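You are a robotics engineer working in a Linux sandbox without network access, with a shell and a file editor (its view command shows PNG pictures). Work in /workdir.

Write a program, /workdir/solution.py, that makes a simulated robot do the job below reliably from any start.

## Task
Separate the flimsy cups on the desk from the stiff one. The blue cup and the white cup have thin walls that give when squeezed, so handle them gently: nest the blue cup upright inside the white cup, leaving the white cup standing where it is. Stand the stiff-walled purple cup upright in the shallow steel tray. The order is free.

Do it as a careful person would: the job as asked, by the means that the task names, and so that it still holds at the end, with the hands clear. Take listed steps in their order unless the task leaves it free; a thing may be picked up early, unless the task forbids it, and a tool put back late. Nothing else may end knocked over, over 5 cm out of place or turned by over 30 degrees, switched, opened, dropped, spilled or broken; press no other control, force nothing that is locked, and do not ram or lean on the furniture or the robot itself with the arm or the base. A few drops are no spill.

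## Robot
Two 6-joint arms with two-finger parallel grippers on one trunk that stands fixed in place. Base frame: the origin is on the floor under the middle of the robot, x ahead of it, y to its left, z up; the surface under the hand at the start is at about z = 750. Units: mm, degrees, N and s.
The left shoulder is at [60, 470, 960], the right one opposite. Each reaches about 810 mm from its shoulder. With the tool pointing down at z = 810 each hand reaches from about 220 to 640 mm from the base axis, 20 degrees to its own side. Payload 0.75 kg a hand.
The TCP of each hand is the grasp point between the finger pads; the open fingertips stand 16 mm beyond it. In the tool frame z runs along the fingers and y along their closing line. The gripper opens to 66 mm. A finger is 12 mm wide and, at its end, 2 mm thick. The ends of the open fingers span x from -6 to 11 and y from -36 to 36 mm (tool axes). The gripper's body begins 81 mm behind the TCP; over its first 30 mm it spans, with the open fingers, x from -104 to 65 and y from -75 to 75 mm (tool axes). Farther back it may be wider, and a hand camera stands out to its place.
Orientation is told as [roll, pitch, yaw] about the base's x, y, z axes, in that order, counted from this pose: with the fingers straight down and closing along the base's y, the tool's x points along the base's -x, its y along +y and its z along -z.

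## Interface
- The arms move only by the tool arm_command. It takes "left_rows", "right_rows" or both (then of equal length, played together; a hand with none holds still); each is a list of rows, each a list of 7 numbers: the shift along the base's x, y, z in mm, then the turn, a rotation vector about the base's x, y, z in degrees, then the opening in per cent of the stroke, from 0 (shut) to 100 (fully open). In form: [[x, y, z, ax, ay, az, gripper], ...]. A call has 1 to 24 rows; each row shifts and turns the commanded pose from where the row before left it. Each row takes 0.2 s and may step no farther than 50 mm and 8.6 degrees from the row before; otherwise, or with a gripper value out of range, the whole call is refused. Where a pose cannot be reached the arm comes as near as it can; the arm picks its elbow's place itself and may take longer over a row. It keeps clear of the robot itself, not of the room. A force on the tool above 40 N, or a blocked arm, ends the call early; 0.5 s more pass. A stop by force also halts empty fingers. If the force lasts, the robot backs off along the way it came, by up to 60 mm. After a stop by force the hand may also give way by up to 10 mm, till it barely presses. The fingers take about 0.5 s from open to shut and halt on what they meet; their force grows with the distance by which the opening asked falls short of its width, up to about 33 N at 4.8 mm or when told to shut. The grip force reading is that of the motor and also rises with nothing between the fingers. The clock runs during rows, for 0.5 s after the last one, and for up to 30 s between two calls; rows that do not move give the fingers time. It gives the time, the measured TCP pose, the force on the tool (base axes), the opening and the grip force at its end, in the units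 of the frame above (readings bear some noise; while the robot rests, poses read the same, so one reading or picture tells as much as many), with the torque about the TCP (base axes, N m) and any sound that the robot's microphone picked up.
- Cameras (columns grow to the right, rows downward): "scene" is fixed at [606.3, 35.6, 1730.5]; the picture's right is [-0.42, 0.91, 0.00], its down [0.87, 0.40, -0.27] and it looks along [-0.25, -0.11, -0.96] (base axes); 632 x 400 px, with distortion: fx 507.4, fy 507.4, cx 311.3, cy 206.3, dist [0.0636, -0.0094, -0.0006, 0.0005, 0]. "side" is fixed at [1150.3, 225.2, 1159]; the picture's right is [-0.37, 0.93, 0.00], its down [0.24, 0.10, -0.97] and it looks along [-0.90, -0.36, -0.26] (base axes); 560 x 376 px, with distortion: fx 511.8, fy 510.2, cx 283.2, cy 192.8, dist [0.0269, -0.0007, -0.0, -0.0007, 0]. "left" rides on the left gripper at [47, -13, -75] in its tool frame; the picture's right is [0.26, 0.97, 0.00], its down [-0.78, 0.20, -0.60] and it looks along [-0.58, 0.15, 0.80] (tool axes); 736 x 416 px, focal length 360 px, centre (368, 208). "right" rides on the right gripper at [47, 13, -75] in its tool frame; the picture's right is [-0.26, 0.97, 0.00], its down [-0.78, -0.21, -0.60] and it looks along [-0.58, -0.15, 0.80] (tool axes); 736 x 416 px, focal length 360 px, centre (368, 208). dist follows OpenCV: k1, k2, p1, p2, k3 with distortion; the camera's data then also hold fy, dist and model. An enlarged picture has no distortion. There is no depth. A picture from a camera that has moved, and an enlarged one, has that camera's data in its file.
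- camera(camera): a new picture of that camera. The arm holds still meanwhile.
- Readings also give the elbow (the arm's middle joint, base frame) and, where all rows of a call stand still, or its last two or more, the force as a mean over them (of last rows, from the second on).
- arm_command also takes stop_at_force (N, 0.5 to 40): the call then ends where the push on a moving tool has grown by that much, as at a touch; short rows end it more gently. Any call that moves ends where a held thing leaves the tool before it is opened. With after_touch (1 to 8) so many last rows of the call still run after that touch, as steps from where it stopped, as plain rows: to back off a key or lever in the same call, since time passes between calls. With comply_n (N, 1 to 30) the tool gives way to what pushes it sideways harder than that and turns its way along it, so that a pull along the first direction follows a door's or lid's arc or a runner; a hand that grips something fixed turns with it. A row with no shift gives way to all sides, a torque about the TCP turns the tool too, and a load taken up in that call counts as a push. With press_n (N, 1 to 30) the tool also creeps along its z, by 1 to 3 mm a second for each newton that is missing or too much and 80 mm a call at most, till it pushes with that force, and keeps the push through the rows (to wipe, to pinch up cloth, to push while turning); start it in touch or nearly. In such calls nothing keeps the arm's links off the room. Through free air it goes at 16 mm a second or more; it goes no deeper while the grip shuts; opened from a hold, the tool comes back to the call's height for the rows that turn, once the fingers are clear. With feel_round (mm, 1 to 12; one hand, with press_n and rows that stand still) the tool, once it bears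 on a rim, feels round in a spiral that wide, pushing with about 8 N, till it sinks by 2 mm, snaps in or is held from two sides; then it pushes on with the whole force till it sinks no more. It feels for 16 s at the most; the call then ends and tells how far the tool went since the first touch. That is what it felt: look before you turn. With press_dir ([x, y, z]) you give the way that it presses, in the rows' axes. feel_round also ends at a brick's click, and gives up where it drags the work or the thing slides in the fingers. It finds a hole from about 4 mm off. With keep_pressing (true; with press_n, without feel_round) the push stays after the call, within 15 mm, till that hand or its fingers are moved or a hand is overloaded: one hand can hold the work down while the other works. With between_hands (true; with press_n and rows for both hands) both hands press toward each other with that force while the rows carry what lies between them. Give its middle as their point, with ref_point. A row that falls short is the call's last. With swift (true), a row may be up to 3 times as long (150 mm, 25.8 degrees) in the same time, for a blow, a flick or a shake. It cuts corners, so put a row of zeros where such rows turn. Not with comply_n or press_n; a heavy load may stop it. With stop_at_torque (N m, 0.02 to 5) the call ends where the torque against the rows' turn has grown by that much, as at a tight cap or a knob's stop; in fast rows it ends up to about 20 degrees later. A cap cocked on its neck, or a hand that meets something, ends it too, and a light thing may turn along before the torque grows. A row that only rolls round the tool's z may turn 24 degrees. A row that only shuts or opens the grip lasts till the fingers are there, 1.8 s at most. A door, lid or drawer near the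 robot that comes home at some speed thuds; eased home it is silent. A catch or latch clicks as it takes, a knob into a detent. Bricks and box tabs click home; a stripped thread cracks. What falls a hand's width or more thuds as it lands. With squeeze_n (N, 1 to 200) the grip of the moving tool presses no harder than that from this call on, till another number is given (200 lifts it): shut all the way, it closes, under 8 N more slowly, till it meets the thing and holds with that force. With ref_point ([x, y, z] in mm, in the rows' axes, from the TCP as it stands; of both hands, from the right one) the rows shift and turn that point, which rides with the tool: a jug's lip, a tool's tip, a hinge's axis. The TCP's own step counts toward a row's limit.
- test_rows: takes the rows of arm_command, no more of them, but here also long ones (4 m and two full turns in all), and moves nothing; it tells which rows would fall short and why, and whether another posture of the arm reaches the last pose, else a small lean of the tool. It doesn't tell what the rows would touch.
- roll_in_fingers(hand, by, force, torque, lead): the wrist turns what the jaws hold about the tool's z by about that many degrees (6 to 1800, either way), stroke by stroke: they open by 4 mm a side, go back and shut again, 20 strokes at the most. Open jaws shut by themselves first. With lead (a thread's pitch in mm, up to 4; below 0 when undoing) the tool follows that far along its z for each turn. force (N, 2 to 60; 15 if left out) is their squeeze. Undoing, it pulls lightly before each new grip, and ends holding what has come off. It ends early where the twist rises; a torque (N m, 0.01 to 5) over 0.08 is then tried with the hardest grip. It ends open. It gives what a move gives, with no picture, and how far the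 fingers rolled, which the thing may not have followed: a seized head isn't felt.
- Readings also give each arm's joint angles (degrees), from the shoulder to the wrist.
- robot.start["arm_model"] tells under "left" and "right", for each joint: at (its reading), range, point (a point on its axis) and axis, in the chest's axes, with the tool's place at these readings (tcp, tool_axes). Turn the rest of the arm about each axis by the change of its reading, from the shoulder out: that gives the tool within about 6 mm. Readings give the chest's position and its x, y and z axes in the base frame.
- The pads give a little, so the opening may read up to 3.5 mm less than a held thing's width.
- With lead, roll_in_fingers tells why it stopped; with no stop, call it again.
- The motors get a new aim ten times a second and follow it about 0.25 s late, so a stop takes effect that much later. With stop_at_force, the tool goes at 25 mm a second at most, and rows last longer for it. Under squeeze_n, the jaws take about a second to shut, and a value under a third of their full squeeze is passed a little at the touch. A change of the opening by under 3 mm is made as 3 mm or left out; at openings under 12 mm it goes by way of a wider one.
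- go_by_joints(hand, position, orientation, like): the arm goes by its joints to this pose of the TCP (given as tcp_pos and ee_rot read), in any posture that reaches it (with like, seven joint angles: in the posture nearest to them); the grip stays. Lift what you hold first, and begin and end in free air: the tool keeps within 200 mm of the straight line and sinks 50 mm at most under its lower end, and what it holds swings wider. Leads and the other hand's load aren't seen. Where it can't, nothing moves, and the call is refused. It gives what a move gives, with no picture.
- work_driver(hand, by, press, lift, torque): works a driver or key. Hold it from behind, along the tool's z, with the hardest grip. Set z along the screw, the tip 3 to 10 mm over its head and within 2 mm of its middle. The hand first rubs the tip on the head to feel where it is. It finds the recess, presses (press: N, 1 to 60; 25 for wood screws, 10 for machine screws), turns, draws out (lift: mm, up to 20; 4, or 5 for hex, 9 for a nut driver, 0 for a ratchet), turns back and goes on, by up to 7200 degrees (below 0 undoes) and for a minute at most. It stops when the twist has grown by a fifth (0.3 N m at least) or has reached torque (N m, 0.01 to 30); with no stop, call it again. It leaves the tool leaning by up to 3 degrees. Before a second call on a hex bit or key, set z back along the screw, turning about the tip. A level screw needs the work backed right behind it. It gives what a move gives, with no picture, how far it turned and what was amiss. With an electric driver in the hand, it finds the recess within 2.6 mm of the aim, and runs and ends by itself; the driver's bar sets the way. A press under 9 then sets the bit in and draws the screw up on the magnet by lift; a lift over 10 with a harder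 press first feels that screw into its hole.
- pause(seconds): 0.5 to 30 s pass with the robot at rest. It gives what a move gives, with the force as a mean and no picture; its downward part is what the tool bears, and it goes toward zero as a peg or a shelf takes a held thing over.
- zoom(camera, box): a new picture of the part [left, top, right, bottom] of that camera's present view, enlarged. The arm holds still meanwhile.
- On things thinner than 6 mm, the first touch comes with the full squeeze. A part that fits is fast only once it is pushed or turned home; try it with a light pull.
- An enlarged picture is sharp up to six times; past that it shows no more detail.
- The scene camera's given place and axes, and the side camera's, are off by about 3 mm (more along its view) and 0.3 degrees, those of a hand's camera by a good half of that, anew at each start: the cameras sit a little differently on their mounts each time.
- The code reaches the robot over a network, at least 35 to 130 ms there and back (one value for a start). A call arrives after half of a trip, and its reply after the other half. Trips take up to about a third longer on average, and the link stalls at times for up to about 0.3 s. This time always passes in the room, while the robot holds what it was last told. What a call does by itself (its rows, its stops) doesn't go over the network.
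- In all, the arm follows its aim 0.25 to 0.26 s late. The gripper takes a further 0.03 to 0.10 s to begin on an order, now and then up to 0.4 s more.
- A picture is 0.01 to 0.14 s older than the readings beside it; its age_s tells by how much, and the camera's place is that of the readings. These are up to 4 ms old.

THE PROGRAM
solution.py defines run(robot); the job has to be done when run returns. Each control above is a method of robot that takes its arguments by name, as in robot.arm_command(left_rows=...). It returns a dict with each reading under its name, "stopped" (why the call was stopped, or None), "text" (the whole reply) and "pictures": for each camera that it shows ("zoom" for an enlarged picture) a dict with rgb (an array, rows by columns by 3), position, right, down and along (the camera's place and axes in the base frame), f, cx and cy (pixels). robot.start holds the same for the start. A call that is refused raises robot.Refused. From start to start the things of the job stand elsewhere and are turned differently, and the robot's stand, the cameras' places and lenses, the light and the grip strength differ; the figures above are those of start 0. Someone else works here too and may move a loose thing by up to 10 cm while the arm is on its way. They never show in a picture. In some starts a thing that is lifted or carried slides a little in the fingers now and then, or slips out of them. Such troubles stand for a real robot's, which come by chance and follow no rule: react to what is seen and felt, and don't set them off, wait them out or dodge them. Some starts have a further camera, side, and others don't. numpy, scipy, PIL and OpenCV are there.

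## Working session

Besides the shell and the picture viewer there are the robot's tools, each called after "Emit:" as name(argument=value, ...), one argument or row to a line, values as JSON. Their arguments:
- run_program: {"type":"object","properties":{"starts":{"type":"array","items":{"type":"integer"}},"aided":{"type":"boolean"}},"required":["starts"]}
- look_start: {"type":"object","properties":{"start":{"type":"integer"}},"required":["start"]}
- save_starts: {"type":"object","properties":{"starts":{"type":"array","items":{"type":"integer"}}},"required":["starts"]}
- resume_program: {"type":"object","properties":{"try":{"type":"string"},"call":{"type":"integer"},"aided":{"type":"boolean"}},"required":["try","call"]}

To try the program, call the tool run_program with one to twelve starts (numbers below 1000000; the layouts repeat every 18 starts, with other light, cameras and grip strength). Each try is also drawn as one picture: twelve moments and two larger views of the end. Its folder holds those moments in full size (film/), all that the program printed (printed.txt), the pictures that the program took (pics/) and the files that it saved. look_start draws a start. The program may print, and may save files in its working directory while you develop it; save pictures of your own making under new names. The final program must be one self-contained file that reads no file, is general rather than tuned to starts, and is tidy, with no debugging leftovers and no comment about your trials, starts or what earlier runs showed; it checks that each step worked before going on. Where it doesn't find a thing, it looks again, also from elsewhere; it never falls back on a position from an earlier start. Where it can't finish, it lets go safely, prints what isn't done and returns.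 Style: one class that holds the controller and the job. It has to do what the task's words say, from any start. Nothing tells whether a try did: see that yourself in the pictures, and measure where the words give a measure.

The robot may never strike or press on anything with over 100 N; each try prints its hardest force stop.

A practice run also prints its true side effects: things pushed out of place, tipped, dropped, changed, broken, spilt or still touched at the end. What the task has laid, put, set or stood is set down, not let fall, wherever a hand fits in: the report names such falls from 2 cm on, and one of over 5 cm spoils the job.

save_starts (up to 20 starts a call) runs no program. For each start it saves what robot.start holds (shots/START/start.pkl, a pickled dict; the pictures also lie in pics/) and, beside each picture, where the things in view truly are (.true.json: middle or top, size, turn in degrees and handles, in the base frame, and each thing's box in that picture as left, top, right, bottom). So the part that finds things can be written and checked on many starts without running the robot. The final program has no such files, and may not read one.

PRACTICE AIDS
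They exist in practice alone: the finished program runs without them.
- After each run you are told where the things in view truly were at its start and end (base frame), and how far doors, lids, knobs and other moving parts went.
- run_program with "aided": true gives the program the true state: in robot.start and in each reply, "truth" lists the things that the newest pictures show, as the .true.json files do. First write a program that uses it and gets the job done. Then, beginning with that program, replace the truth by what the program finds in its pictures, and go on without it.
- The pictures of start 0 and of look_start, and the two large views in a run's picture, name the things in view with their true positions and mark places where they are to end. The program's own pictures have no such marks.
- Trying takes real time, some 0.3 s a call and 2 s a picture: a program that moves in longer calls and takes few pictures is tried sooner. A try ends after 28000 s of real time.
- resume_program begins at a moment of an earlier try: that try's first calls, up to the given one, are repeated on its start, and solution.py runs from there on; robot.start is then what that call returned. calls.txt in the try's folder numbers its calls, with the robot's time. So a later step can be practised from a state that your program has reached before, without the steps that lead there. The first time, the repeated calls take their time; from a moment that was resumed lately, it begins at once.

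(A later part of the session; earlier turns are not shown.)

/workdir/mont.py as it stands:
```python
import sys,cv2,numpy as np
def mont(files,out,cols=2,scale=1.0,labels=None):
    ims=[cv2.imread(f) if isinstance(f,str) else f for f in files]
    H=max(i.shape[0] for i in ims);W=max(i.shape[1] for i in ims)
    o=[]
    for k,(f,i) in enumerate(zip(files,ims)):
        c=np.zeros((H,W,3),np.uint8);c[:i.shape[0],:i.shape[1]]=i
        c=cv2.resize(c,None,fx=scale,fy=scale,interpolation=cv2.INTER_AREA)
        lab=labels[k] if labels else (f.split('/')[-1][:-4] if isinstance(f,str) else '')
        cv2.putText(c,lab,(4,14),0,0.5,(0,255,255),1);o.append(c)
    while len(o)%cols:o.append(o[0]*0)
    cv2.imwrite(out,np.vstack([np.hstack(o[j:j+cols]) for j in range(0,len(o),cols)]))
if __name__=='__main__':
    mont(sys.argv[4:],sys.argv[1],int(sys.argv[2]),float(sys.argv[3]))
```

View /workdir/pics/a.png

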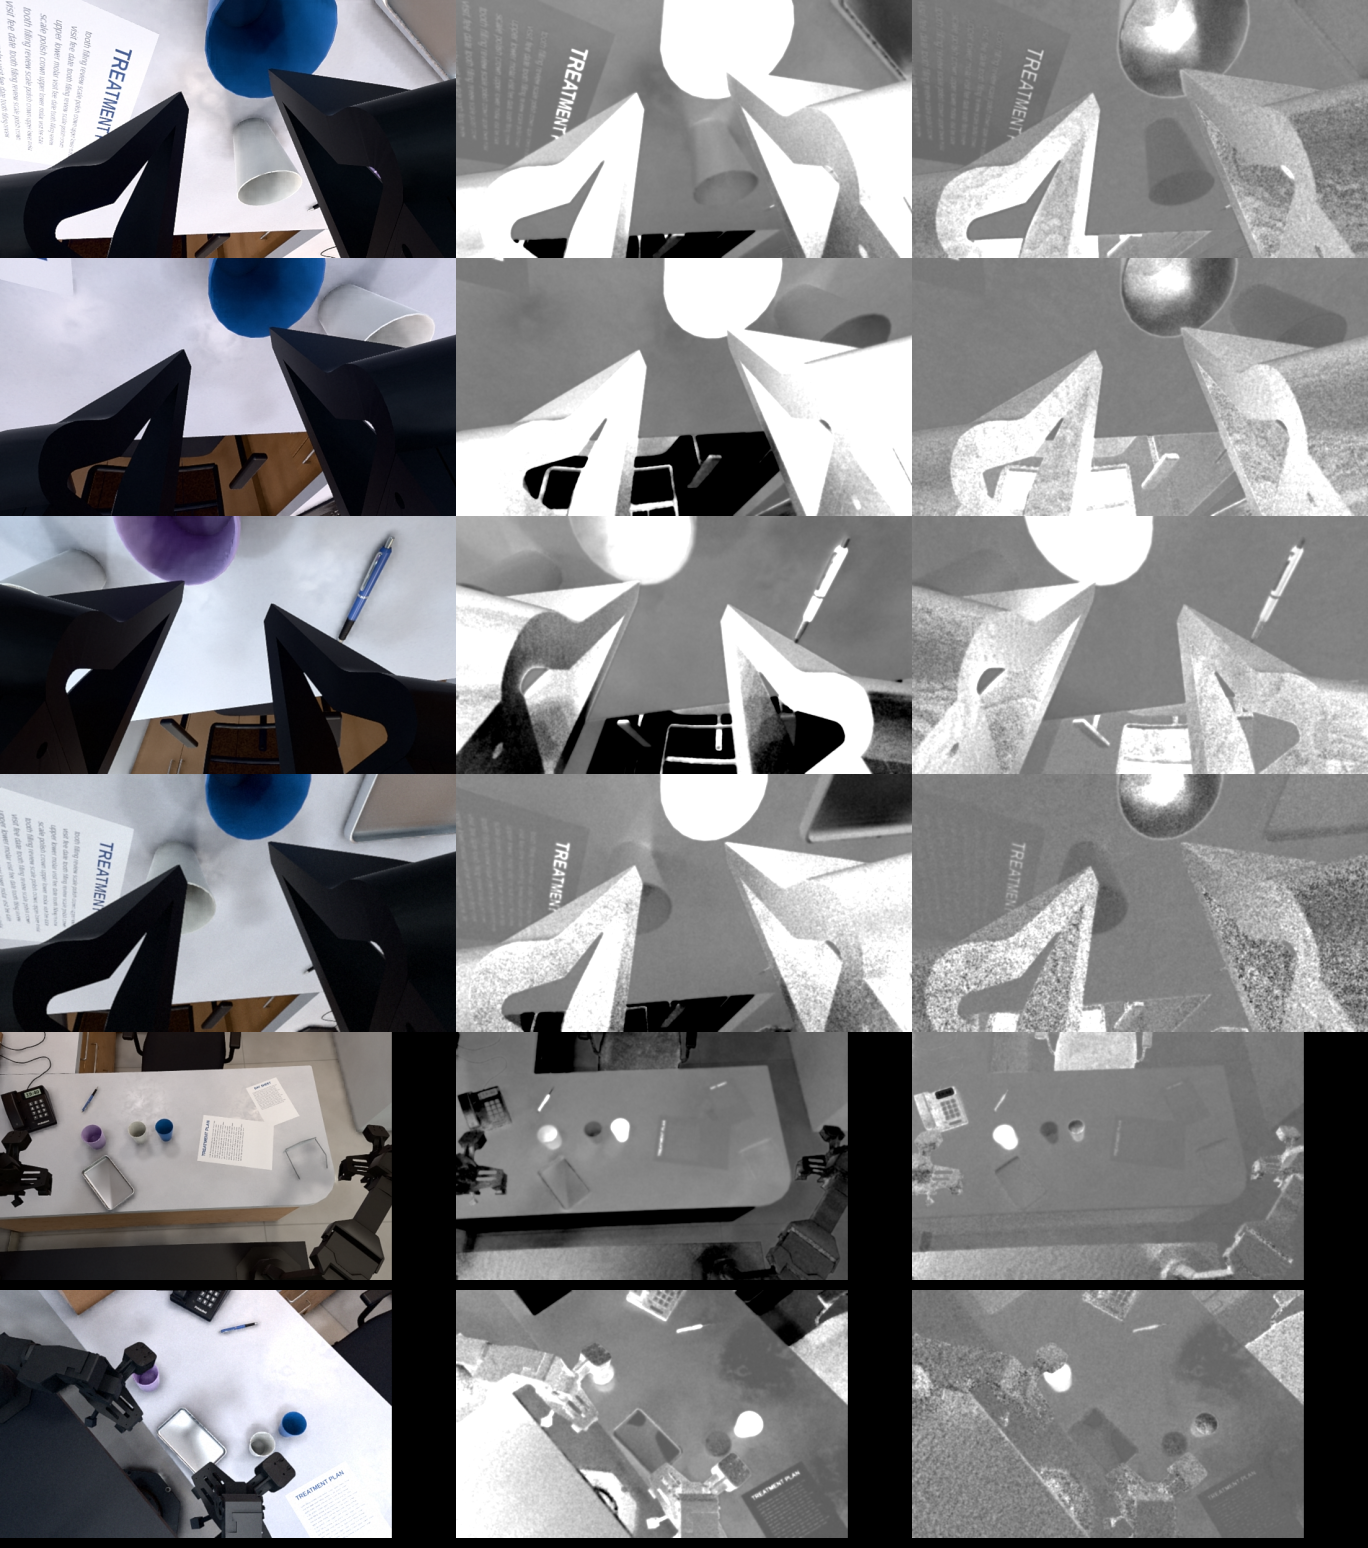

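```bash
cd /workdir; cat > core.py <<'EOF'
from types import SimpleNamespace

import cv2
import numpy as np
from scipy.spatial.transform import Rotation

# A thing's pose is a 4 x 4 matrix with its origin in the middle of the rim and z out of the mouth.
DESK = 750.0
CUPS = {
    "blue": SimpleNamespace(rim=34.8, foot=24.0, height=85.0, wall=1.1),
    "white": SimpleNamespace(rim=34.8, foot=24.0, height=85.0, wall=1.1),
    "purple": SimpleNamespace(rim=39.8, foot=32.0, height=75.0, wall=1.5),
}
TRAY = SimpleNamespace(length=200.0, width=120.0, height=18.0, floor=3.0)

SHOULDER = {"left": np.array([60.0, 470.0, 960.0]), "right": np.array([60.0, -470.0, 960.0])}
UPPER_ARM, FOREARM, HAND = np.array([60.0, 0.0, 300.0]), 300.0, 200.0
FLANGE = np.array([[0.0, 0.0, 1.0], [0.0, 1.0, 0.0], [-1.0, 0.0, 0.0]])
FINGERS_DOWN = np.diag([-1.0, 1.0, -1.0])
UP = np.array([0.0, 0.0, 1.0])


# ---------------------------------------------------------------- geometry

def rot(axes, degrees):
    return Rotation.from_euler(axes, degrees, degrees=True).as_matrix()


def turn(vector):
    return Rotation.from_rotvec(vector, degrees=True).as_matrix()


def turn_of(matrix):
    return Rotation.from_matrix(matrix[:3, :3]).as_rotvec(degrees=True)


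def frame(place=(0, 0, 0), axes=np.eye(3)):
    pose = np.eye(4)
    pose[:3, :3], pose[:3, 3] = axes, place
    return pose


def apply(pose, points):
    return np.asarray(points) @ pose[:3, :3].T + pose[:3, 3]


def nudge(step, pivot):
    """The motion that turns by step[3:] about the pivot and shifts by step[:3]."""
    axes = turn(step[3:])
    return frame(pivot - axes @ pivot + step[:3], axes)


def unit(vectors):
    return vectors / np.maximum(np.linalg.norm(vectors, axis=-1, keepdims=True), 1e-9)


def tool_pose(hand, joints):
    upper = rot("ZY", joints[:2])
    fore = upper @ rot("y", joints[2] - 90)
    flange = fore @ rot("XYX", joints[3:])
    return frame(SHOULDER[hand] + upper @ UPPER_ARM + FOREARM * fore[:, 0] + HAND * flange[:, 0], flange @ FLANGE)


def joint_angles(hand, pose):
    """Elbow-up joint angles for a tool pose; out of reach, those of the stretched arm."""
    wrist = apply(pose, [0, 0, -HAND]) - SHOULDER[hand]
    upper, offset = np.linalg.norm(UPPER_ARM), np.arctan2(UPPER_ARM[0], UPPER_ARM[2])
    bend = np.arccos(np.clip((wrist @ wrist - upper ** 2 - FOREARM ** 2) / (2 * upper * FOREARM), -1, 1))
    lean = np.arctan2(np.hypot(*wrist[:2]), wrist[2]) - np.arctan2(FOREARM * np.sin(bend), upper + FOREARM * np.cos(bend))
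    arm = np.degrees([np.arctan2(wrist[1], wrist[0]), lean - offset, bend + offset])
    rest = rot("ZY", [arm[0], arm[1] + arm[2] - 90]).T @ pose[:3, :3] @ FLANGE.T
    wrist_angles = [np.arctan2(rest[1, 0], -rest[2, 0]), np.arccos(np.clip(rest[0, 0], -1, 1)), np.arctan2(rest[0, 1], rest[0, 2])]
    return np.r_[arm, np.degrees(wrist_angles)]


# ---------------------------------------------------------------- vision

def make_view(picture):
    """A picture as a pinhole view with brightness, blue-red and magenta-green channels relative to the desk."""
    rgb = picture["rgb"]
    focal = np.array([picture["f"], picture.get("fy", picture["f"])], float)
    centre = np.array([picture["cx"], picture["cy"]], float) - 0.5
    if picture.get("dist") is not None:
        lens = np.array([[focal[0], 0, centre[0]], [0, focal[1], centre[1]], [0, 0, 1]])
        rgb = cv2.undistort(rgb, lens, np.asarray(picture["dist"], float))
    image = cv2.GaussianBlur(rgb.astype(np.float32), (0, 0), 0.7)
    grey = image.mean(2)
    usable = image.max(2) < 250
    image /= np.maximum(np.median(image[usable & (grey >= np.percentile(grey[usable], 80))], axis=0), 1)
    red, green, blue = image.transpose(2, 0, 1)
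    channels = np.dstack([image.mean(2), blue - red, (red + blue) / 2 - green])
    light, bluish, purplish = cv2.GaussianBlur(channels, (0, 0), 1.2).transpose(2, 0, 1)
    dark = (light < 0.3) & (bluish < 0.1) & (purplish < 0.055)
    scale = light + 0.1
    purple = np.clip((purplish / scale - 0.03) / 0.04, 0, 1) * (bluish < 4 * purplish)
    masks = {"purple": purple,
             "blue": np.clip((bluish / scale - 0.15) / 0.15, 0, 1) * (1 - purple),
             "white": np.clip((-purplish / scale - 0.004) / 0.012, 0, 1) * (np.abs(bluish / scale) < 0.25)}
    u, _, vt = np.linalg.svd(np.array([picture["right"], picture["down"], picture["along"]], float).T)
    return SimpleNamespace(pose=frame(picture["position"], u @ vt), focal=focal, centre=centre, channels=channels,
                           dark=cv2.morphologyEx(dark.astype(np.float32), cv2.MORPH_OPEN, np.ones((3, 3))),
                           masks={k: np.where(dark, 0, 2 * m - 1).astype(np.float32) for k, m in masks.items()}, rgb=rgb)


def project(view, points):
    local = (points - view.pose[:3, 3]) @ view.pose[:3, :3]
    return local[..., :2] / np.maximum(local[..., 2:], 1.0) * view.focal + view.centre


def sample(image, pixels, outside=0.0):
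    pixels = pixels.astype(np.float32)
    return cv2.remap(image, pixels[..., 0], pixels[..., 1], cv2.INTER_LINEAR, borderValue=(outside,) * 4)


def outline(kind, pose, eye):
    """Points on a thing's visible edges, their directions and whether each is on the silhouette."""
    if kind == "tray":
        x, y = TRAY.length / 2, TRAY.width / 2
        edges = [([t, s * y, 0], [1, 0, 0]) for s in (-1, 1) for t in np.linspace(15 - x, x - 15, 30)]
        edges += [([s * x, t, 0], [0, 1, 0]) for s in (-1, 1) for t in np.linspace(15 - y, y - 15, 18)]
        points, along = np.array(edges, float).transpose(1, 0, 2)
        return apply(pose, points), along @ pose[:3, :3].T, np.zeros(len(points), bool)
    cup = CUPS[kind]
    eye = apply(np.linalg.inv(pose), eye)
    angles = np.linspace(0, 2 * np.pi, 80, endpoint=False)
    out = np.c_[np.cos(angles), np.sin(angles), 0 * angles]
    radius_at_eye = cup.rim + eye[2] * (cup.rim - cup.foot) / cup.height
    facing = out @ eye > radius_at_eye
    parts = []
    for radius, z, end_on in ((cup.rim, 0.0, eye[2] > 0), (cup.foot, -cup.height, eye[2] < -cup.height)):
        shown = facing | end_on
        parts.append((radius * out[shown] + z * UP, np.cross(UP, out[shown]), (facing != end_on)[shown]))
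    if abs(radius_at_eye) < np.hypot(*eye[:2]):
        share = np.linspace(0.05, 0.95, 20)[:, None]
        for side in (-1, 1):
            angle = np.arctan2(eye[1], eye[0]) + side * np.arccos(radius_at_eye / np.hypot(*eye[:2]))
            way = np.array([np.cos(angle), np.sin(angle), 0.0])
            slant = (cup.foot - cup.rim) * way - cup.height * UP
            parts.append((cup.rim * way + share * slant, np.tile(unit(slant), (20, 1)), np.ones(20, bool)))
    points, along, outer = (np.concatenate(part) for part in zip(*parts))
    return apply(pose, points), along @ pose[:3, :3].T, outer


def middle(kind, pose):
    return apply(pose, [0, 0, -CUPS.get(kind, TRAY).height / 2])


def colour_scores(view, kind, pose, steps, pivot):
    """How well the cup's colour fills its silhouette, and no more, after each trial nudge (1 at best)."""
    points, _, outer = outline(kind, pose, view.pose[:3, 3])
    centre, points = middle(kind, pose), points[outer][::3]
    probes = np.concatenate([centre + k * (points - centre) for k in (0.5, 0.9, 1.1, 1.3)])
    moved = (probes - pivot) @ turn(steps[:, 3:]).transpose(0, 2, 1) + pivot + steps[:, None, :3]
    return sample(view.masks[kind], project(view, moved)) @ np.repeat([1, 1, -1, -1], len(points)) / len(probes)


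TINT = {"blue": [0, 1.0, 0], "purple": [0, 0.5, 2.5], "white": [0, -1.0, -6.0], "tray": [0, 0, 0]}


def find_edges(view, kind, pose, reach):
    """For the unhidden points of the outline: the way across it and how many pixels off the picture's edge is."""
    points, along, outer = outline(kind, pose, view.pose[:3, 3])
    pixels = project(view, points)
    tangent = unit(project(view, points + 0.5 * along) - pixels)
    normal = tangent[:, ::-1] * [1, -1]
    normal *= np.where(((pixels - project(view, middle(kind, pose))) * normal).sum(1) < 0, -1, 1)[:, None]
    offsets = np.arange(-reach - 1, reach + 1.1, 0.5)
    line = pixels[:, None] + offsets[:, None] * normal[:, None]
    profile = np.mean([sample(view.channels, line + k * tangent[:, None]) for k in (-2, -1, 0, 1, 2)], axis=0)
    slope = np.gradient(profile, 0.5, axis=1)
    fading = -slope @ np.array(TINT[kind])
    if kind in ("blue", "purple"):
        strength = np.where(outer[:, None], 2 * fading, np.linalg.norm(slope, axis=2))
    else:
        strength = np.abs(slope[..., 0]) + outer[:, None] * fading
    free = np.max([sample(view.dark, line + k * normal[:, None], 1.0) for k in (-4, 0, 4)], axis=0) < 0.5
    before, here, after = strength[:, :-2], strength[:, 1:-1], strength[:, 2:]
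    peak = (here > before) & (here >= after) & (here > 0.008) & free[:, 1:-1]
    merit = np.where(peak, np.sqrt(np.abs(here)) * np.exp(-(offsets[1:-1] / reach) ** 2), 0)
    best = np.arange(len(points)), merit.argmax(1)
    curve = np.minimum(before[best] - 2 * here[best] + after[best], -1e-9)
    miss = offsets[1:-1][best[1]] + np.clip(0.25 * (before[best] - after[best]) / curve, -0.25, 0.25)
    weight = np.where(merit[best] > 0, np.clip(here[best] / 0.03, 0, 1), 0)
    shown = free[:, len(offsets) // 2]
    return points[shown], normal[shown], miss[shown], weight[shown]


def fit(view, things, pivot, spread, step=np.zeros(6), reaches=(12, 8, 6, 4, 3, 3, 2, 2)):
    """The one nudge, of about the given spread, that lays the things' outlines on the picture's edges."""
    step, prior = np.array(step, float), np.diag(1.0 / np.square(spread))
    for reach in reaches:
        motion = nudge(step, pivot)
        edges = {kind: find_edges(view, kind, motion @ pose, reach) for kind, pose in things.items()}
        points, normal, miss, weight = (np.concatenate(part) for part in zip(*edges.values()))
        pixels, home = project(view, points), apply(np.linalg.inv(motion), points)
        slopes = np.array([((project(view, apply(nudge(step + d, pivot), home)) - pixels) * normal).sum(1) / 0.01
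                           for d in 0.01 * np.eye(6)]).T
        change = np.zeros(6)
        for _ in range(4):
            trust = 0.3 * weight / (1 + ((miss - slopes @ change) / (0.35 * reach)) ** 2) ** 2
            knowledge = slopes.T @ (trust[:, None] * slopes) + prior
            change = np.linalg.solve(knowledge, slopes.T @ (trust * miss) - prior @ step)
        step += change
    hits = {kind: float(np.sum(e[3] * (np.abs(e[2]) < 1.2))) for kind, e in edges.items()}
    return SimpleNamespace(step=step, motion=nudge(step, pivot), doubt=np.sqrt(np.diag(np.linalg.inv(knowledge))), hits=hits,
                           share={kind: hits[kind] / max(len(e[3]), 1) for kind, e in edges.items()}, knowledge=knowledge, edges=edges)


def search(view, kind, pose, pivot, spread):
    """Like fit for one cup, but from far off: by its colour first and then by its edges."""
    dice, spread = np.random.default_rng(0), np.asarray(spread, float)
    steps = 1.3 * spread * dice.normal(size=(3000, 6))
    for scatter in (0.4, 0.2, 0.1, 0.0):
        scores = colour_scores(view, kind, pose, steps, pivot) - 0.003 * np.square(steps / spread).sum(1)
        best = steps[np.argsort(-scores)[:30]]
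        steps = np.repeat(best, 30, axis=0) + scatter * spread * dice.normal(size=(900, 6))
    fits = [fit(view, {kind: pose}, pivot, spread, step) for step in (best.mean(0), *best[:4])]
    return max(fits, key=lambda f: f.hits[kind] - 0.5 * np.square(f.step / spread).sum())
EOF
cat > dbg.py <<'EOF'
import numpy as np,cv2
from core import *
np.set_printoptions(precision=1,suppress=True,linewidth=200)
def truth_things(T):
    out={};n=0
    for t in T:
        if t['name']=='rinse cup': out[['blue','white'][n]]=frame([*t['centre'][:2],835]); n+=1
        elif t['name']=='mixer cup': out['purple']=frame([*t['centre'][:2],825])
        elif t['name']=='instrument tray' and 'centre' in t: out['tray']=frame([*t['centre'][:2],768],rot('z',t['yaw']))
    return out
def start_truth(s):
    import json; return truth_things(json.load(open(f'/workdir/shots/{s%18}/pics/000_scene.true.json'))['things'])
def draw(view,things,im=None,col=(0,255,0)):
    im=view.rgb[:,:,::-1].copy() if im is None else im
    for k,T in things.items():
        for p in project(view,outline(k,T,view.pose[:3,3])[0]):
            if abs(p).max()<3000: cv2.circle(im,(int(p[0]*16),int(p[1]*16)),12,col,-1,cv2.LINE_AA,4)
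    return im
EOF
cat > mot.py <<'EOF'
from core import *
LAG=np.array([0.15,1.15,0.3,0.25,0.3,0.2])
class Mot:
    def __init__(s,robot):
        s.robot=robot; s.state=robot.start; s.log=open('log.txt','w')
        s.aim={h:joint_angles(h,s.pose(h)) for h in SHOULDER}; s.bias={h:np.zeros(6) for h in SHOULDER}; s.grip={h:100. for h in SHOULDER}
    def p(s,*a): print(*a,file=s.log,flush=True)
    def pose(s,h): return frame(s.state[h+'_tcp_pos'],rot('xyz',s.state[h+'_ee_rot'])@FINGERS_DOWN)
    def move(s,h,goal,speed=35,**k):
        here=s.pose(h); q0=joint_angles(h,here); spin=turn_of(goal@np.linalg.inv(here))
        a,b=apply(here,[0,0,-HAND]),apply(goal,[0,0,-HAND])
        n=int(np.ceil(max(np.linalg.norm(goal[:3,3]-here[:3,3])/speed,np.linalg.norm(b-a)/speed,np.linalg.norm(spin)/6)*1.5))+1
        rows=[];q=q0;aim=s.aim[h];last=tool_pose(h,aim);way=np.zeros(6)
        for t in np.arange(1,n+1)/n:
            t=t*t*(3-2*t); axes=turn(t*spin)@here[:3,:3]
            nxt=joint_angles(h,frame(a+t*(b-a)+HAND*axes[:,2],axes))
            go=np.abs(nxt-q)>0.08; way=np.where(go,np.sign(nxt-q),way); q=np.where(go,nxt,q)
            aim=np.where(way!=0,nxt+s.bias[h]+way*LAG,aim); P=tool_pose(h,aim)
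            row=np.r_[P[:3,3]-last[:3,3],turn_of(P@np.linalg.inv(last))]; last=P
            m=int(max(np.linalg.norm(row[:3])/49,np.linalg.norm(row[3:])/8.4))+1
            rows+=[[*map(float,row/m),s.grip[h]]]*m
        for i in range(0,len(rows),24):
            s.state=s.robot.arm_command(**{h+'_rows':rows[i:i+24]},**k)
            if s.state['stopped']: s.p('STOP',s.state['stopped']); s.aim[h]=joint_angles(h,s.pose(h)); s.bias[h]*=0; return
        s.aim[h]=aim; q1=joint_angles(h,s.pose(h)); lead=aim-q1
        bias=np.where(np.abs(q1-q0)>0.3,0.5*s.bias[h]+0.5*(lead-way*LAG),s.bias[h])
        s.bias[h]=np.clip(bias,lead-LAG,lead+LAG)
    def settle(s,h,goal,tol=1.5,tries=5,**k):
        e=[]
        for i in range(tries):
            s.move(h,goal,**k); d=s.pose(h)[:3,3]-goal[:3,3]; e.append(np.round(d,1))
            if np.linalg.norm(d)<tol: break
        s.p(h,'settle',*e,'rot',np.round(turn_of(s.pose(h)@np.linalg.inv(goal)),1),'q',np.round(joint_angles(h,goal)))
def pinch(kind,T,yaw,lean,side,depth=12):
    c=CUPS[kind]; taper=np.degrees(np.arctan2(c.rim-c.foot,c.height))
    wall=frame(axes=rot('z',yaw))@frame([0,-side*(c.rim-c.wall/2),0],rot('x',side*taper))
    return T@wall@frame([0,0,-depth],rot('y',-lean)@FINGERS_DOWN)@frame([-2,0,-16])
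EOF
cat > solution.py <<'EOF'
import sys; sys.path.insert(0,'/workdir')
from mot import *
from dbg import truth_things
import pickle
def run(robot):
    m=Mot(robot); log=[]; TH=truth_things(robot.start['truth']); rng=np.random.default_rng(1)
    park={h:tool_pose(h,np.array([0,-15,100,0,95,0.])) for h in SHOULDER}
    for h in SHOULDER: m.move(h,park[h])
    r=robot.camera(camera='scene'); log.append(dict(tag='scene',pic=r['pictures']['scene'],truth=r['truth'])); v=make_view(log[-1]['pic'])
    for k,T in TH.items():
        c=project(v,middle(k,T)); w=(90 if k!='tray' else 140)*v.focal[0]/np.linalg.norm(T[:3,3]-v.pose[:3,3])
        box=[max(0,c[0]-w*1.58),max(0,c[1]-w),min(632,c[0]+w*1.58),min(400,c[1]+w)]
        r=robot.zoom(camera='scene',box=[int(x) for x in box]); log.append(dict(tag='zoom '+k,pic=r['pictures']['zoom'],truth=r['truth']))
    for h,ks in (('right',('blue','white')),('left',('purple','white'))):
        for k in ks:
            T=TH[k]; d=T[:2,3]-SHOULDER[h][:2]; dist=np.hypot(*d); yaw=np.degrees(np.arctan2(d[1],d[0]))
            if dist>760: continue
            for back,dl,dy,side in ((130,-20,0,1),(130,0,0,1),(90,0,0,1),(55,0,0,1),(90,0,25,-1),(90,0,-25,1)):
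                for lean in range(10,70,5):
                    if joint_angles(h,pinch(k,T,yaw,lean,1))[2]>45: break
                P=pinch(k,T,yaw+dy,lean+dl,side)@frame([back*.35,side*20,-back*.93])
                if joint_angles(h,P)[2]<40: continue
                if back==130 and dl: m.move(h,frame([0,0,30])@P)
                m.settle(h,P)
                r=robot.camera(camera=h); log.append(dict(tag=f'{k} b{back} l{lean+dl} y{dy}',kind=k,hand=h,pic=r['pictures'][h],truth=r['truth'],pose=m.pose(h)))
            m.move(h,frame([0,0,50])@m.pose(h)@frame([10,0,-30]))
        m.move(h,park[h])
    pickle.dump(log,open('log.pkl','wb'))
EOF
```

```text
(no output)
```

Emit:
run_program(
  starts=[3,10,1,9],
  aided=true,
)

```text
start 3: the program ran to its end; ended at 118 s after 95 calls; force stops 0; side effects: none; picture: runs/005_start3/film.png
truly, at the start (base frame, mm): rinse cup middle [446.0, -144.0, 793.0], turned 85.0 degrees; rinse cup middle [580.0, -59.0, 793.0], turned 80.0 degrees; mixer cup middle [559.0, 100.0, 788.0], turned -107.0 degrees; instrument tray top [357.0, 59.0, 753.0], turned 81.0 degrees; instrument tray middle [357.0, 59.0, 759.0], turned 81.0 degrees
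truly, at the end (base frame, mm): rinse cup middle [446.0, -144.0, 793.0], turned 85.0 degrees; rinse cup middle [580.0, -59.0, 793.0], turned 80.0 degrees; mixer cup middle [559.0, 100.0, 788.0], turned -107.0 degrees; instrument tray top [357.0, 59.0, 753.0], turned 81.0 degrees; sweet jar middle [549.0, 735.0, 936.0], turned -85.0 degrees; safety glasses middle [522.0, -623.0, 770.0], turned 115.0 degrees; handset middle [646.0, 542.0, 808.0], turned -64.0 degrees; desk phone zero key middle [646.0, 449.0, 781.0], slid to -0.0 (shut 0.0, open 2.0); sweet jar middle [659.0, 745.0, 944.0], turned -85.0 degrees
truly, parts that move: desk phone zero key slides from 0 (shut) to 2 (open) mm: -0 at the start, -0 to -0 on the way, -0 at the end; desk phone nine key slides from 0 (shut) to 2 (open) mm: -0 at the start, -0 to -0 on the way, -0 at the end

start 10: the program ran to its end; ended at 84 s after 64 calls; force stops 0; side effects: none; picture: runs/005_start10/film.png
truly, at the start (base frame, mm): rinse cup middle [599.0, -180.0, 793.0], turned -79.0 degrees; rinse cup middle [611.0, -73.0, 793.0], turned 109.0 degrees; mixer cup middle [571.0, 81.0, 788.0], turned 33.0 degrees; instrument tray top [413.0, -37.0, 753.0], turned 106.0 degrees; instrument tray middle [413.0, -37.0, 759.0], turned 106.0 degrees
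truly, at the end (base frame, mm): rinse cup middle [599.0, -180.0, 793.0], turned -79.0 degrees; rinse cup middle [611.0, -73.0, 793.0], turned 109.0 degrees; mixer cup middle [571.0, 81.0, 788.0], turned 33.0 degrees; instrument tray top [413.0, -37.0, 753.0], turned 106.0 degrees; sweet jar middle [638.0, 647.0, 936.0], turned -87.0 degrees
truly, parts that move: desk phone zero key slides from 0 (shut) to 2 (open) mm: -0 at the start, -0 to -0 on the way, -0 at the end; desk phone nine key slides from 0 (shut) to 2 (open) mm: -0 at the start, -0 to -0 on the way, -0 at the end

start 1: the program ran to its end; ended at 108 s after 89 calls; force stops 0; side effects: none; picture: runs/005_start1/film.png
truly, at the start (base frame, mm): rinse cup middle [487.0, -184.0, 793.0], turned -101.0 degrees; rinse cup middle [503.0, -33.0, 793.0], turned 30.0 degrees; mixer cup middle [549.0, 83.0, 788.0], turned -4.0 degrees; instrument tray top [358.0, 65.0, 753.0], turned 95.0 degrees; instrument tray middle [358.0, 65.0, 759.0], turned 95.0 degrees
truly, at the end (base frame, mm): rinse cup middle [487.0, -184.0, 793.0], turned -101.0 degrees; rinse cup middle [503.0, -33.0, 793.0], turned 30.0 degrees; mixer cup middle [549.0, 83.0, 788.0], turned -4.0 degrees; instrument tray top [358.0, 65.0, 753.0], turned 95.0 degrees; treatment plan sheet middle [547.0, -497.0, 750.0], its own corners [[416.0, -623.0, 750.0], [622.0, -662.0, 751.0], [678.0, -370.0, 751.0], [472.0, -331.0, 750.0]], 100% lying open
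truly, parts that move: desk phone zero key slides from 0 (shut) to 2 (open) mm: -0 at the start, -0 to -0 on the way, -0 at the end; desk phone nine key slides from 0 (shut) to 2 (open) mm: -0 at the start, -0 to -0 on the way, -0 at the end

start 9: the program ran to its end; ended at 99 s after 83 calls; force stops 0; side effects: none; picture: runs/005_start9/film.png
truly, at the start (base frame, mm): rinse cup middle [560.0, 18.0, 793.0], turned 7.0 degrees; rinse cup middle [576.0, 162.0, 793.0], turned 3.0 degrees; mixer cup middle [412.0, 391.0, 788.0], turned -175.0 degrees; instrument tray top [351.0, 142.0, 753.0], turned 85.0 degrees; safety glasses middle [508.0, -632.0, 770.0], turned 113.0 degrees; treatment plan sheet middle [587.0, -363.0, 750.0], its own corners [[464.0, -497.0, 750.0], [673.0, -523.0, 751.0], [709.0, -229.0, 751.0], [501.0, -203.0, 750.0]], 100% lying open; instrument tray middle [351.0, 142.0, 759.0], turned 85.0 degrees
truly, at the end (base frame, mm): rinse cup middle [560.0, 18.0, 793.0], turned 7.0 degrees; rinse cup middle [576.0, 162.0, 793.0], turned 3.0 degrees; mixer cup middle [412.0, 391.0, 788.0], turned -175.0 degrees; instrument tray top [351.0, 142.0, 753.0], turned 85.0 degrees; sweet jar middle [592.0, 724.0, 936.0], turned -87.0 degrees; safety glasses middle [508.0, -632.0, 770.0], turned 113.0 degrees; treatment plan sheet middle [587.0, -363.0, 750.0], its own corners [[464.0, -497.0, 750.0], [673.0, -523.0, 751.0], [709.0, -229.0, 751.0], [501.0, -203.0, 750.0]], 100% lying open
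truly, parts that move: desk phone zero key slides from 0 (shut) to 2 (open) mm: -0 at the start, -0 to -0 on the way, -0 at the end; desk phone nine key slides from 0 (shut) to 2 (open) mm: -0 at the start, -0 to -0 on the way, -0 at the end; cove light switch turns from -9 (shut) to 9 (open) degrees: 9 at the start, 9 to 9 on the way, 9 at the end
```

```bash
cd /workdir; cut -c1-220 runs/005_start10/log.txt; cat > an1.py <<'EOF'
import pickle,sys,time
from dbg import *
from mont import mont
for s in (3,10,1,9):
    L=pickle.load(open(f'runs/005_start{s}/log.pkl','rb')); TH=start_truth(s); ims=[];labs=[];out=[]
    for l in L:
        if 'hand' not in l: continue
        t0=time.time(); v=make_view(l['pic']); k=l['kind']; piv=v.pose[:3,3]; sp=[8,8,8,3,3,3]
        f=search(v,k,TH[k],piv,sp)
        ims.append(draw(v,{k:f.motion@T for k,T in TH.items()},draw(v,{k:TH[k]},col=(0,0,255)))); labs.append(l['tag'])
        C=np.linalg.inv(f.motion); P=l['pose']
        if s in(3,10): print(s,l['hand'][0],l['tag'].ljust(20),'dtcp',(C@P)[:3,3]-P[:3,3],'rot',turn_of(C),'tool',P[:3,:3].T@turn_of(C),'doubt',f.doubt,round(f.hits[k]),round(f.share[k],2),round(time.time()-t0,1))
        out.append((l,f.step))
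    pickle.dump(out,open(f'fit{s}.pkl','wb'))
    mont(ims,f'pics/f{s}.png',4,0.6,labs)
EOF
python3 an1.py
```

```text
right settle [ -2.3  -0.1 -10.1] [ 0.8  0.6 -5.3] [0.9 0.2 2.8] [-0.6  1.3  2.8] [-0.6 -0.4  0.2] rot [-0.2  0.1 -0.2] q [22. 28. 74. 10. 64. -8.]
right settle [-2.5 -0.7 -3.5] [ 0.5  2.6 -1.7] [-0.3 -0.5 -0.7] rot [-0.2  0.3  0. ] q [23. 34. 70.  9. 62. -8.]
right settle [-0.4 -1.2  1.7] [ 0.5  0.7 -0.2] rot [ 0.2 -0.  -0.2] q [23. 40. 65.  9. 61. -7.]
right settle [3.5 1.6 0.8] [-0.6 -0.4  0.8] rot [0.1 0.1 0. ] q [ 28.  31.  74.  -0.  58. -26.]
right settle [-0.2 -0.7 -0.3] rot [-0.7 -0.9 -0.1] q [28. 31. 74.  0. 58. 26.]
right settle [0.5 1.8 4.5] [ 0.4  0.6 -0.1] rot [ 0.1 -0.   0.1] q [ 30.  28.  82.  14.  41. -12.]
right settle [-3.1 -1.7 -4.1] [-1.  -0.  -1.6] [ 0.6  1.3 -0.2] rot [ 0.1 -0.2 -0. ] q [ 31.  36.  74.  13.  41. -11.]
right settle [-2.  -0.6 -1.9] [0.1 1.4 0.1] rot [-0.   0.3  0.1] q [31. 43. 66. 13. 43. -9.]
right settle [2.5 2.8 1.1] [0.  0.1 0.3] rot [-0.   0.1  0.3] q [ 32.  35.  75.  13.  41. -38.]
right settle [-1.2 -0.5  2. ] [-0.9  1.7  0.2] [ 0.1  0.  -0.1] rot [ 0.1  0.2 -0.2] q [ 40.  35.  75. -13.  41.  38.]
left settle [-3.1  1.5 -8.1] [ 0.8 -0.1 -0.4] rot [ 0.2 -0.  -0.7] q [-43.  29.  76.   9.  56.  -9.]
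left settle [-0.2 -0.8  0.5] rot [-0.1 -0.2  0. ] q [-42.  36.  70.   9.  55.  -8.]
left settle [-1.5  0.1 -1.8] [ 1.9  0.8 -0.7] [ 1.4 -1.9 -1. ] [-0.2 -0.6  0.4] rot [-0.3 -0.2 -0.1] q [-42.  43.  63.   9.  55.  -7.]
left settle [ 1.2 -1.5  2.4] [0.6 0.4 1.3] rot [-0.6 -0.   0.5] q [-39.  34.  73.   5.  52. -30.]
left settle [-2.3  0.8  0.6] [ 1.4 -0.8  0.7] [ 1.2 -0.1 -0.2] rot [ 0.1 -0.3 -0.2] q [-36.  34.  73.  -5.  52.  30.]
3 r blue b130 l-10 y0    dtcp [ 0.7 -0.3 -0.7] rot [-0.6 -0.5  0. ] tool [0.8 0.  0.1] doubt [5.4 4.9 2.2 1.3 1.4 2.9] 80 1.0 0.1
3 r blue b130 l10 y0     dtcp [-1.9 -2.6 -0.3] rot [-0.1 -1.1  0.2] tool [ 0.7 -0.7 -0.5] doubt [4.2 3.6 0.9 0.4 0.3 2.3] 138 0.93 0.1
3 r blue b90 l10 y0      dtcp [-0.4  0.3 -0.7] rot [-0.9 -0.7  0.4] tool [ 1.   0.1 -0.6] doubt [3.6 3.  0.6 0.2 0.2 2.5] 142 1.0 0.1
3 r blue b55 l10 y0      dtcp [-0.7  0.5 -1.2] rot [-0.8 -0.7  0.4] tool [ 1.  -0.  -0.5] doubt [3.1 2.7 0.4 0.2 0.2 2.6] 137 0.99 0.1
3 r blue b90 l10 y25     dtcp [-2.6 -1.8  0.2] rot [ 0.2 -1.6  0.3] tool [ 1.4 -0.9 -0.5] doubt [3.3 3.7 0.6 0.3 0.3 2.4] 134 0.91 0.1
3 r blue b90 l10 y-25    dtcp [-4.4 -0.6 -0.2] rot [-0.1 -1.8  0.5] tool [ 0.4 -1.6 -0.8] doubt [2.1 4.2 0.6 0.3 0.2 2.5] 126 0.85 0.1
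3 r white b130 l25 y0    dtcp [-3.2 -3.1 -2.5] rot [ 0.4 -1.3  0.2] tool [ 0.3 -1.2 -0.5] doubt [4.3 4.3 0.9 0.3 0.3 2. ] 149 0.98 0.1
3 r white b90 l25 y0     dtcp [-2.8 -1.9 -2.3] rot [ 0.  -1.3  0.3] tool [ 0.5 -1.  -0.8] doubt [3.9 4.  0.9 0.3 0.3 2.2] 116 0.92 0.1
3 r white b55 l25 y0     dtcp [-2.1 -1.1 -2.2] rot [ 0.1 -1.3  0.3] tool [ 0.5 -1.  -0.7] doubt [3.5 3.6 0.7 0.2 0.3 2.4] 102 0.94 0.1
3 r white b90 l25 y25    dtcp [-2.1 -2.4 -1.8] rot [ 0.3 -1.3  0.1] tool [ 0.9 -0.9 -0.5] doubt [4.2 3.9 0.8 0.2 0.3 2.1] 130 0.96 0.1
3 r white b90 l25 y-25   dtcp [-4.4 -0.4 -0.6] rot [ 0.3 -1.5  0.3] tool [-0.2 -1.5 -0.5] doubt [2.  5.2 1.  0.3 0.3 2.2] 122 0.91 0.1
3 l purple b130 l15 y0   dtcp [-3.3  6.1 -3. ] rot [ 1.  -2.5  0.8] tool [-2.4 -1.3 -0.3] doubt [2.5 5.4 1.3 0.4 0.5 2.2] 125 0.83 0.1
3 l purple b90 l15 y0    dtcp [-3.5  6.  -2.3] rot [ 0.8 -3.   0.7] tool [-2.6 -1.8 -0.3] doubt [1.6 4.9 0.8 0.4 0.3 2.3] 111 0.74 0.1
3 l purple b55 l15 y0    dtcp [-1.4  4.7 -3. ] rot [ 0.9 -3.4  0.5] tool [-2.9 -2.1 -0. ] doubt [1.3 4.5 0.7 0.3 0.3 2.5] 89 0.7 0.1
3 l purple b90 l15 y25   dtcp [-4.1  6.  -6. ] rot [ 0.2 -3.2  0.6] tool [-0.9 -3.1 -0. ] doubt [2.1 4.7 1.1 0.4 0.4 2.4] 97 0.81 0.1
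3 l purple b90 l15 y-25  dtcp [ 1.4  3.9 -1.9] rot [ 0.8 -0.1  0.7] tool [-0.6  0.7 -0.5] doubt [3.5 3.9 0.8 0.3 0.3 2.3] 129 0.9 0.1
3 l white b130 l30 y0    dtcp [-2.4  5.6 -1. ] rot [ 1.  -1.2  0.7] tool [-1.7 -0.   0.2] doubt [3.5 5.3 0.9 0.3 0.3 1.9] 134 0.88 0.1
3 l white b130 l50 y0    dtcp [  2.    2.8 -13.4] rot [3.2 1.2 0.9] tool [-1.3  3.2  0.7] doubt [4.3 5.4 2.6 0.6 0.6 1.7] 53 0.35 0.1
3 l white b90 l50 y0     dtcp [ -1.2   6.4 -18.9] rot [3.6 2.4 1.1] tool [-1.   4.3  0.3] doubt [3.9 5.  4.2 0.8 0.9 1.9] 52 0.36 0.1
3 l white b55 l50 y0     dtcp [ 4.2  3.3 -3. ] rot [ 4.8 -1.7  1. ] tool [-3.4  2.4  3.1] doubt [3.4 4.7 1.2 0.4 0.4 2.1] 50 0.44 0.1
3 l white b90 l50 y25    dtcp [-4.1  7.2 -5.6] rot [4.3 4.6 1.2] tool [-3.   5.6  0.6] doubt [3.2 5.7 3.2 0.9 0.7 1.9] 34 0.41 0.1
3 l white b90 l50 y-25   dtcp [  2.5   9.1 -15.9] rot [5.2 2.6 1.8] tool [-0.3  5.9 -1.3] doubt [5.6 3.3 1.9 0.6 0.8 1.9] 29 0.22 0.1
10 r blue b130 l15 y0     dtcp [-2.5 -2.3 -2.9] rot [-0.3 -2.4  0.4] tool [ 1.2 -1.9 -1. ] doubt [3.5 4.5 0.8 0.3 0.3 2.2] 140 0.93 0.1
10 r blue b90 l15 y0      dtcp [-2.6 -0.7 -3. ] rot [-0.4 -2.5  0.7] tool [ 1.3 -2.  -1.3] doubt [3.1 4.  0.6 0.3 0.3 2.4] 130 0.87 0.1
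10 r blue b55 l15 y0      dtcp [-0.3  2.5 -3.2] rot [-1.1 -1.7  0.8] tool [ 1.4 -0.8 -1.3] doubt [2.6 3.6 0.5 0.2 0.2 2.5] 123 1.0 0.1
10 r blue b90 l15 y25     dtcp [-2.2  0.1 -1.2] rot [ 0.  -2.9  0.6] tool [ 2.1 -1.8 -1. ] doubt [2.8 4.4 0.6 0.3 0.3 2.3] 137 0.92 0.1
10 r blue b90 l15 y-25    dtcp [-4.1  2.1 -1.9] rot [-0.3 -3.   0.9] tool [ 0.1 -2.9 -1.3] doubt [1.3 4.9 0.7 0.3 0.2 2.3] 126 0.91 0.1
10 r white b130 l30 y0    dtcp [-1.3  0.7 -4. ] rot [ 0.6 -2.   0.6] tool [ 0.2 -1.9 -1.1] doubt [4.1 4.7 1.1 0.3 0.3 1.9] 130 0.95 0.1
10 r white b90 l30 y0     dtcp [-2.   1.8 -2.2] rot [-0.1 -2.   0.9] tool [ 0.5 -1.4 -1.6] doubt [3.7 4.4 1.1 0.3 0.3 2.1] 110 0.89 0.1
10 r white b55 l30 y0     dtcp [-2.1  3.  -2.7] rot [-0.1 -1.9  1. ] tool [ 0.4 -1.4 -1.6] doubt [3.3 4.  0.9 0.3 0.3 2.3] 103 0.88 0.1
10 r white b90 l30 y25    dtcp [-0.4  2.  -3.4] rot [ 0.6 -2.   0.6] tool [ 1.1 -1.6 -1.1] doubt [4.2 4.1 1.1 0.3 0.3 2.1] 114 0.92 0.1
10 r white b90 l30 y-25   dtcp [-9.5  3.6  6.7] rot [ 1.4 -0.4  1.3] tool [-1.8 -0.5 -0.5] doubt [1.7 5.5 1.3 0.3 0.4 2.1] 93 0.69 0.1
10 l purple b130 l20 y0   dtcp [-2.2 -0.1 -5.4] rot [ 2.8 -3.5 -1.1] tool [-3.8 -1.2  2.4] doubt [2.5 5.6 1.5 0.4 0.5 2.1] 125 0.82 0.1
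10 l purple b90 l20 y0    dtcp [-1.7 -0.9 -5.9] rot [ 2.9 -4.2 -1.2] tool [-4.2 -1.7  2.6] doubt [1.8 5.2 1.  0.4 0.3 2.2] 98 0.73 0.1
10 l purple b55 l20 y0    dtcp [-0.4 -1.7 -5.9] rot [ 3.6 -4.5 -1.3] tool [-4.9 -1.5  3. ] doubt [1.4 4.7 0.8 0.3 0.3 2.4] 84 0.69 0.1
10 l purple b90 l20 y25   dtcp [-3.6 -1.3 -8.4] rot [ 3.2 -4.5 -1.6] tool [-3.2 -3.5  3.3] doubt [1.9 5.  1.1 0.3 0.3 2.3] 95 0.84 0.1
10 l purple b90 l20 y-25  dtcp [-3.9  0.1 -7.8] rot [ 2.2 -3.2 -1.4] tool [-3.1  0.3  2.7] doubt [3.7 4.  0.8 0.3 0.3 2.2] 132 0.91 0.1
```

View /workdir/pics/f3.png

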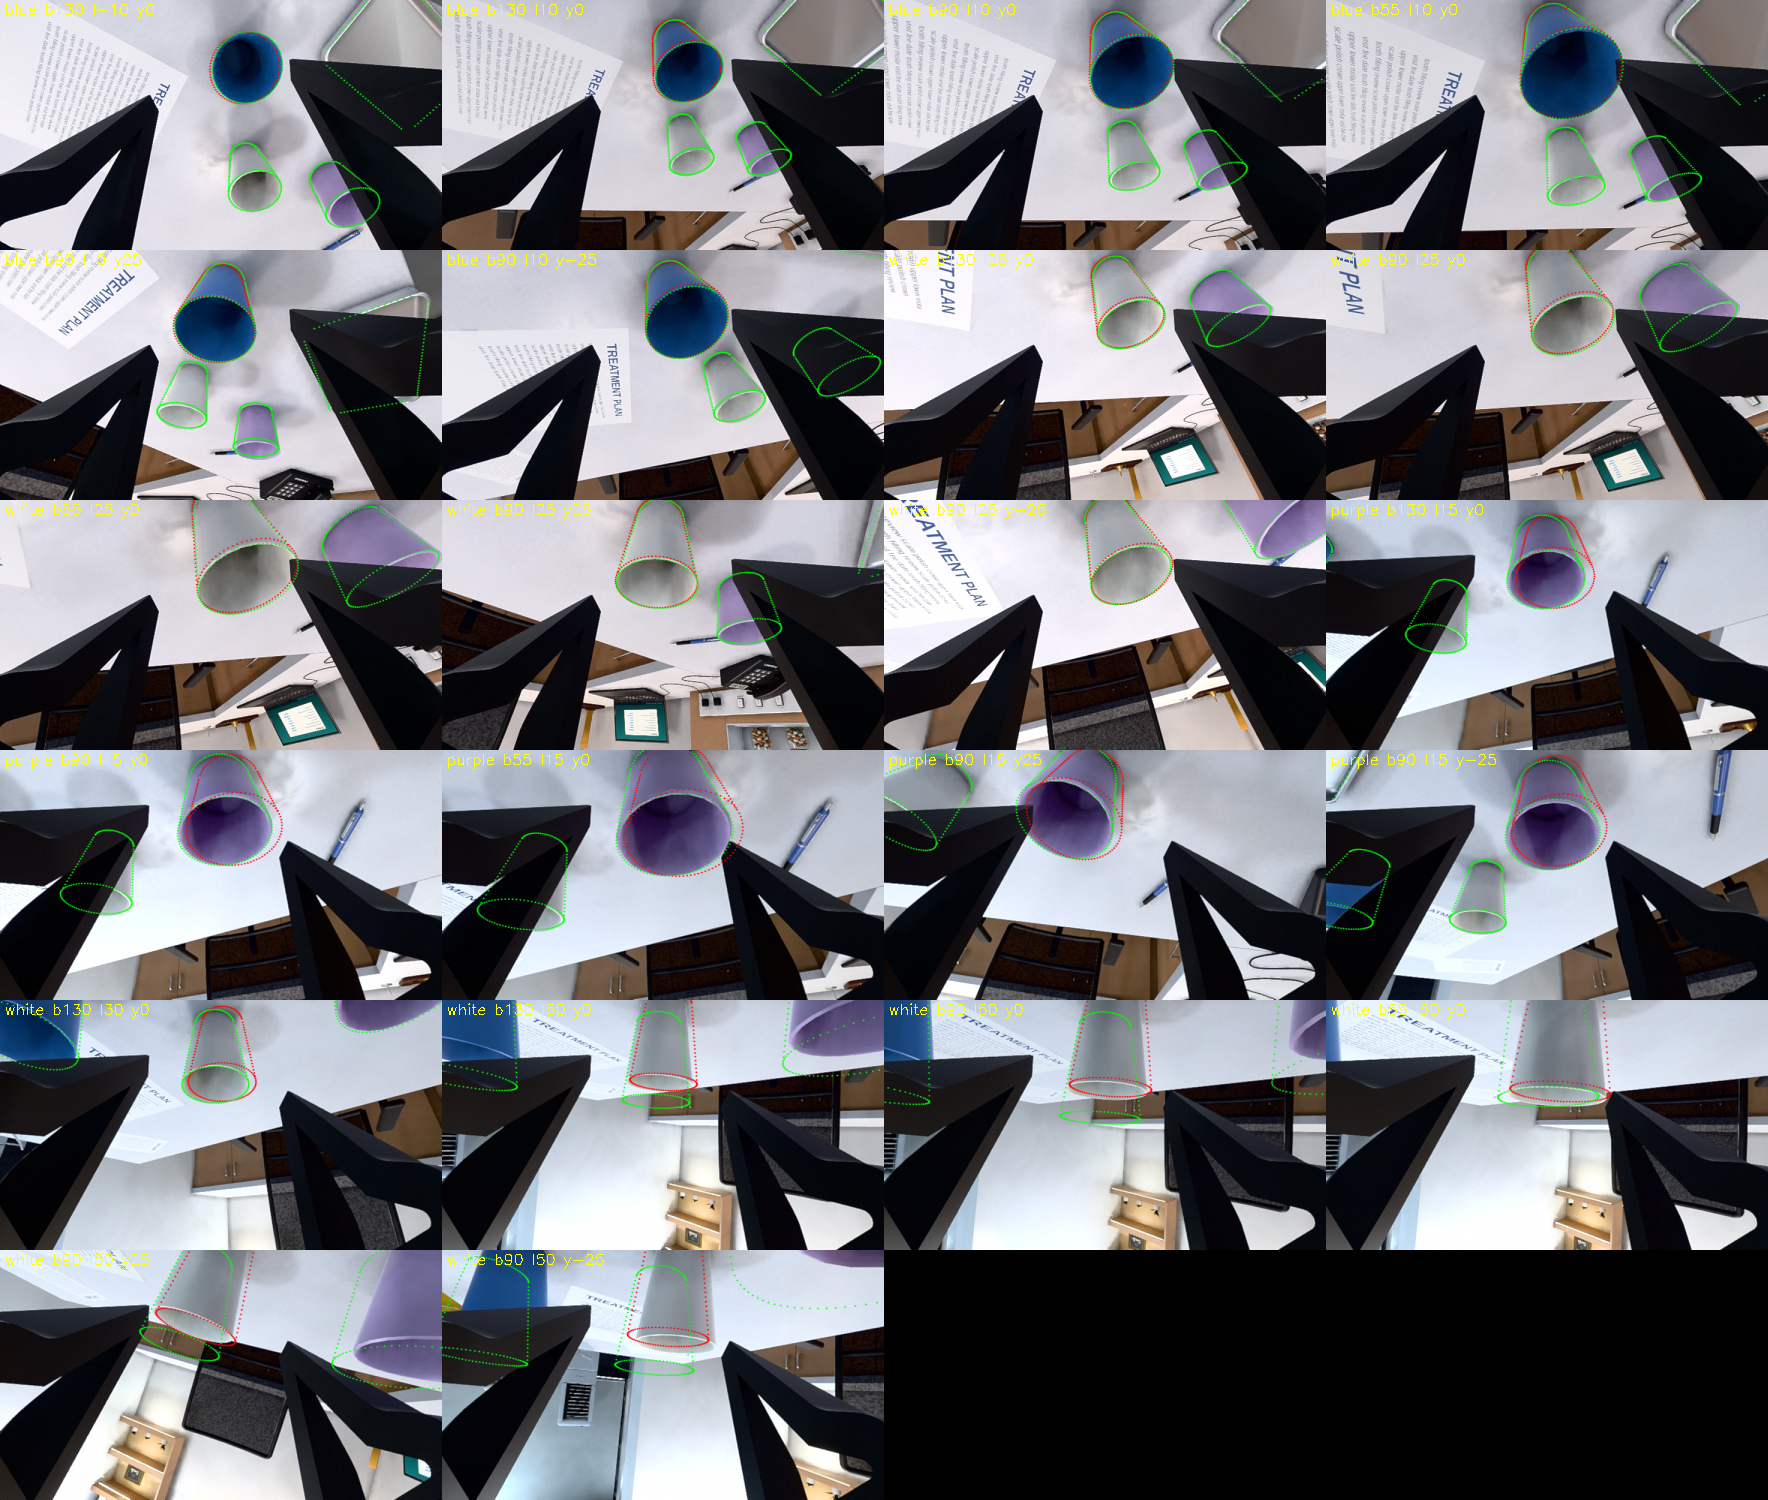

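```bash
cd /workdir; cat > an2.py <<'EOF'
import pickle,sys,time
from dbg import *
import core
D=[]
for s in (3,10,1,9):
    TH=start_truth(s)
    for l,step in pickle.load(open(f'fit{s}.pkl','rb')):
        if 'l50' in l['tag'] or 'l45' in l['tag']: continue
        D.append((make_view(l['pic']),l['kind'],TH,step))
def cost(kinds):
    c=0;n=0
    for v,k,TH,step in D:
        if k not in kinds: continue
        f=fit(v,{k:TH[k]},v.pose[:3,3],[20,20,20,8,8,3],step,(4,3,2,2,2))
        e=f.edges[k]; c+=np.sum(np.where(e[3]>0,np.minimum(e[2]**2,2),2)); n+=len(e[2])
    return round(c/n,3)
for foot in (22.5,23,23.5,24,24.5,25,25.5):
    for k in('blue','white'): CUPS[k].foot=foot
    print(foot,cost(['blue']),cost(['white']))
for foot in (29,30,31,32,33,34,35,36):
    CUPS['purple'].foot=foot; print(foot,cost(['purple']))
EOF
python3 an2.py
```

```text
22.5 0.408 0.474
23 0.313 0.449
23.5 0.258 0.412
24 0.239 0.389
24.5 0.259 0.355
25 0.309 0.345
25.5 0.376 0.379
29 0.764
30 0.744
31 0.719
32 0.546
33 0.367
34 0.351
35 0.458
36 0.7
```

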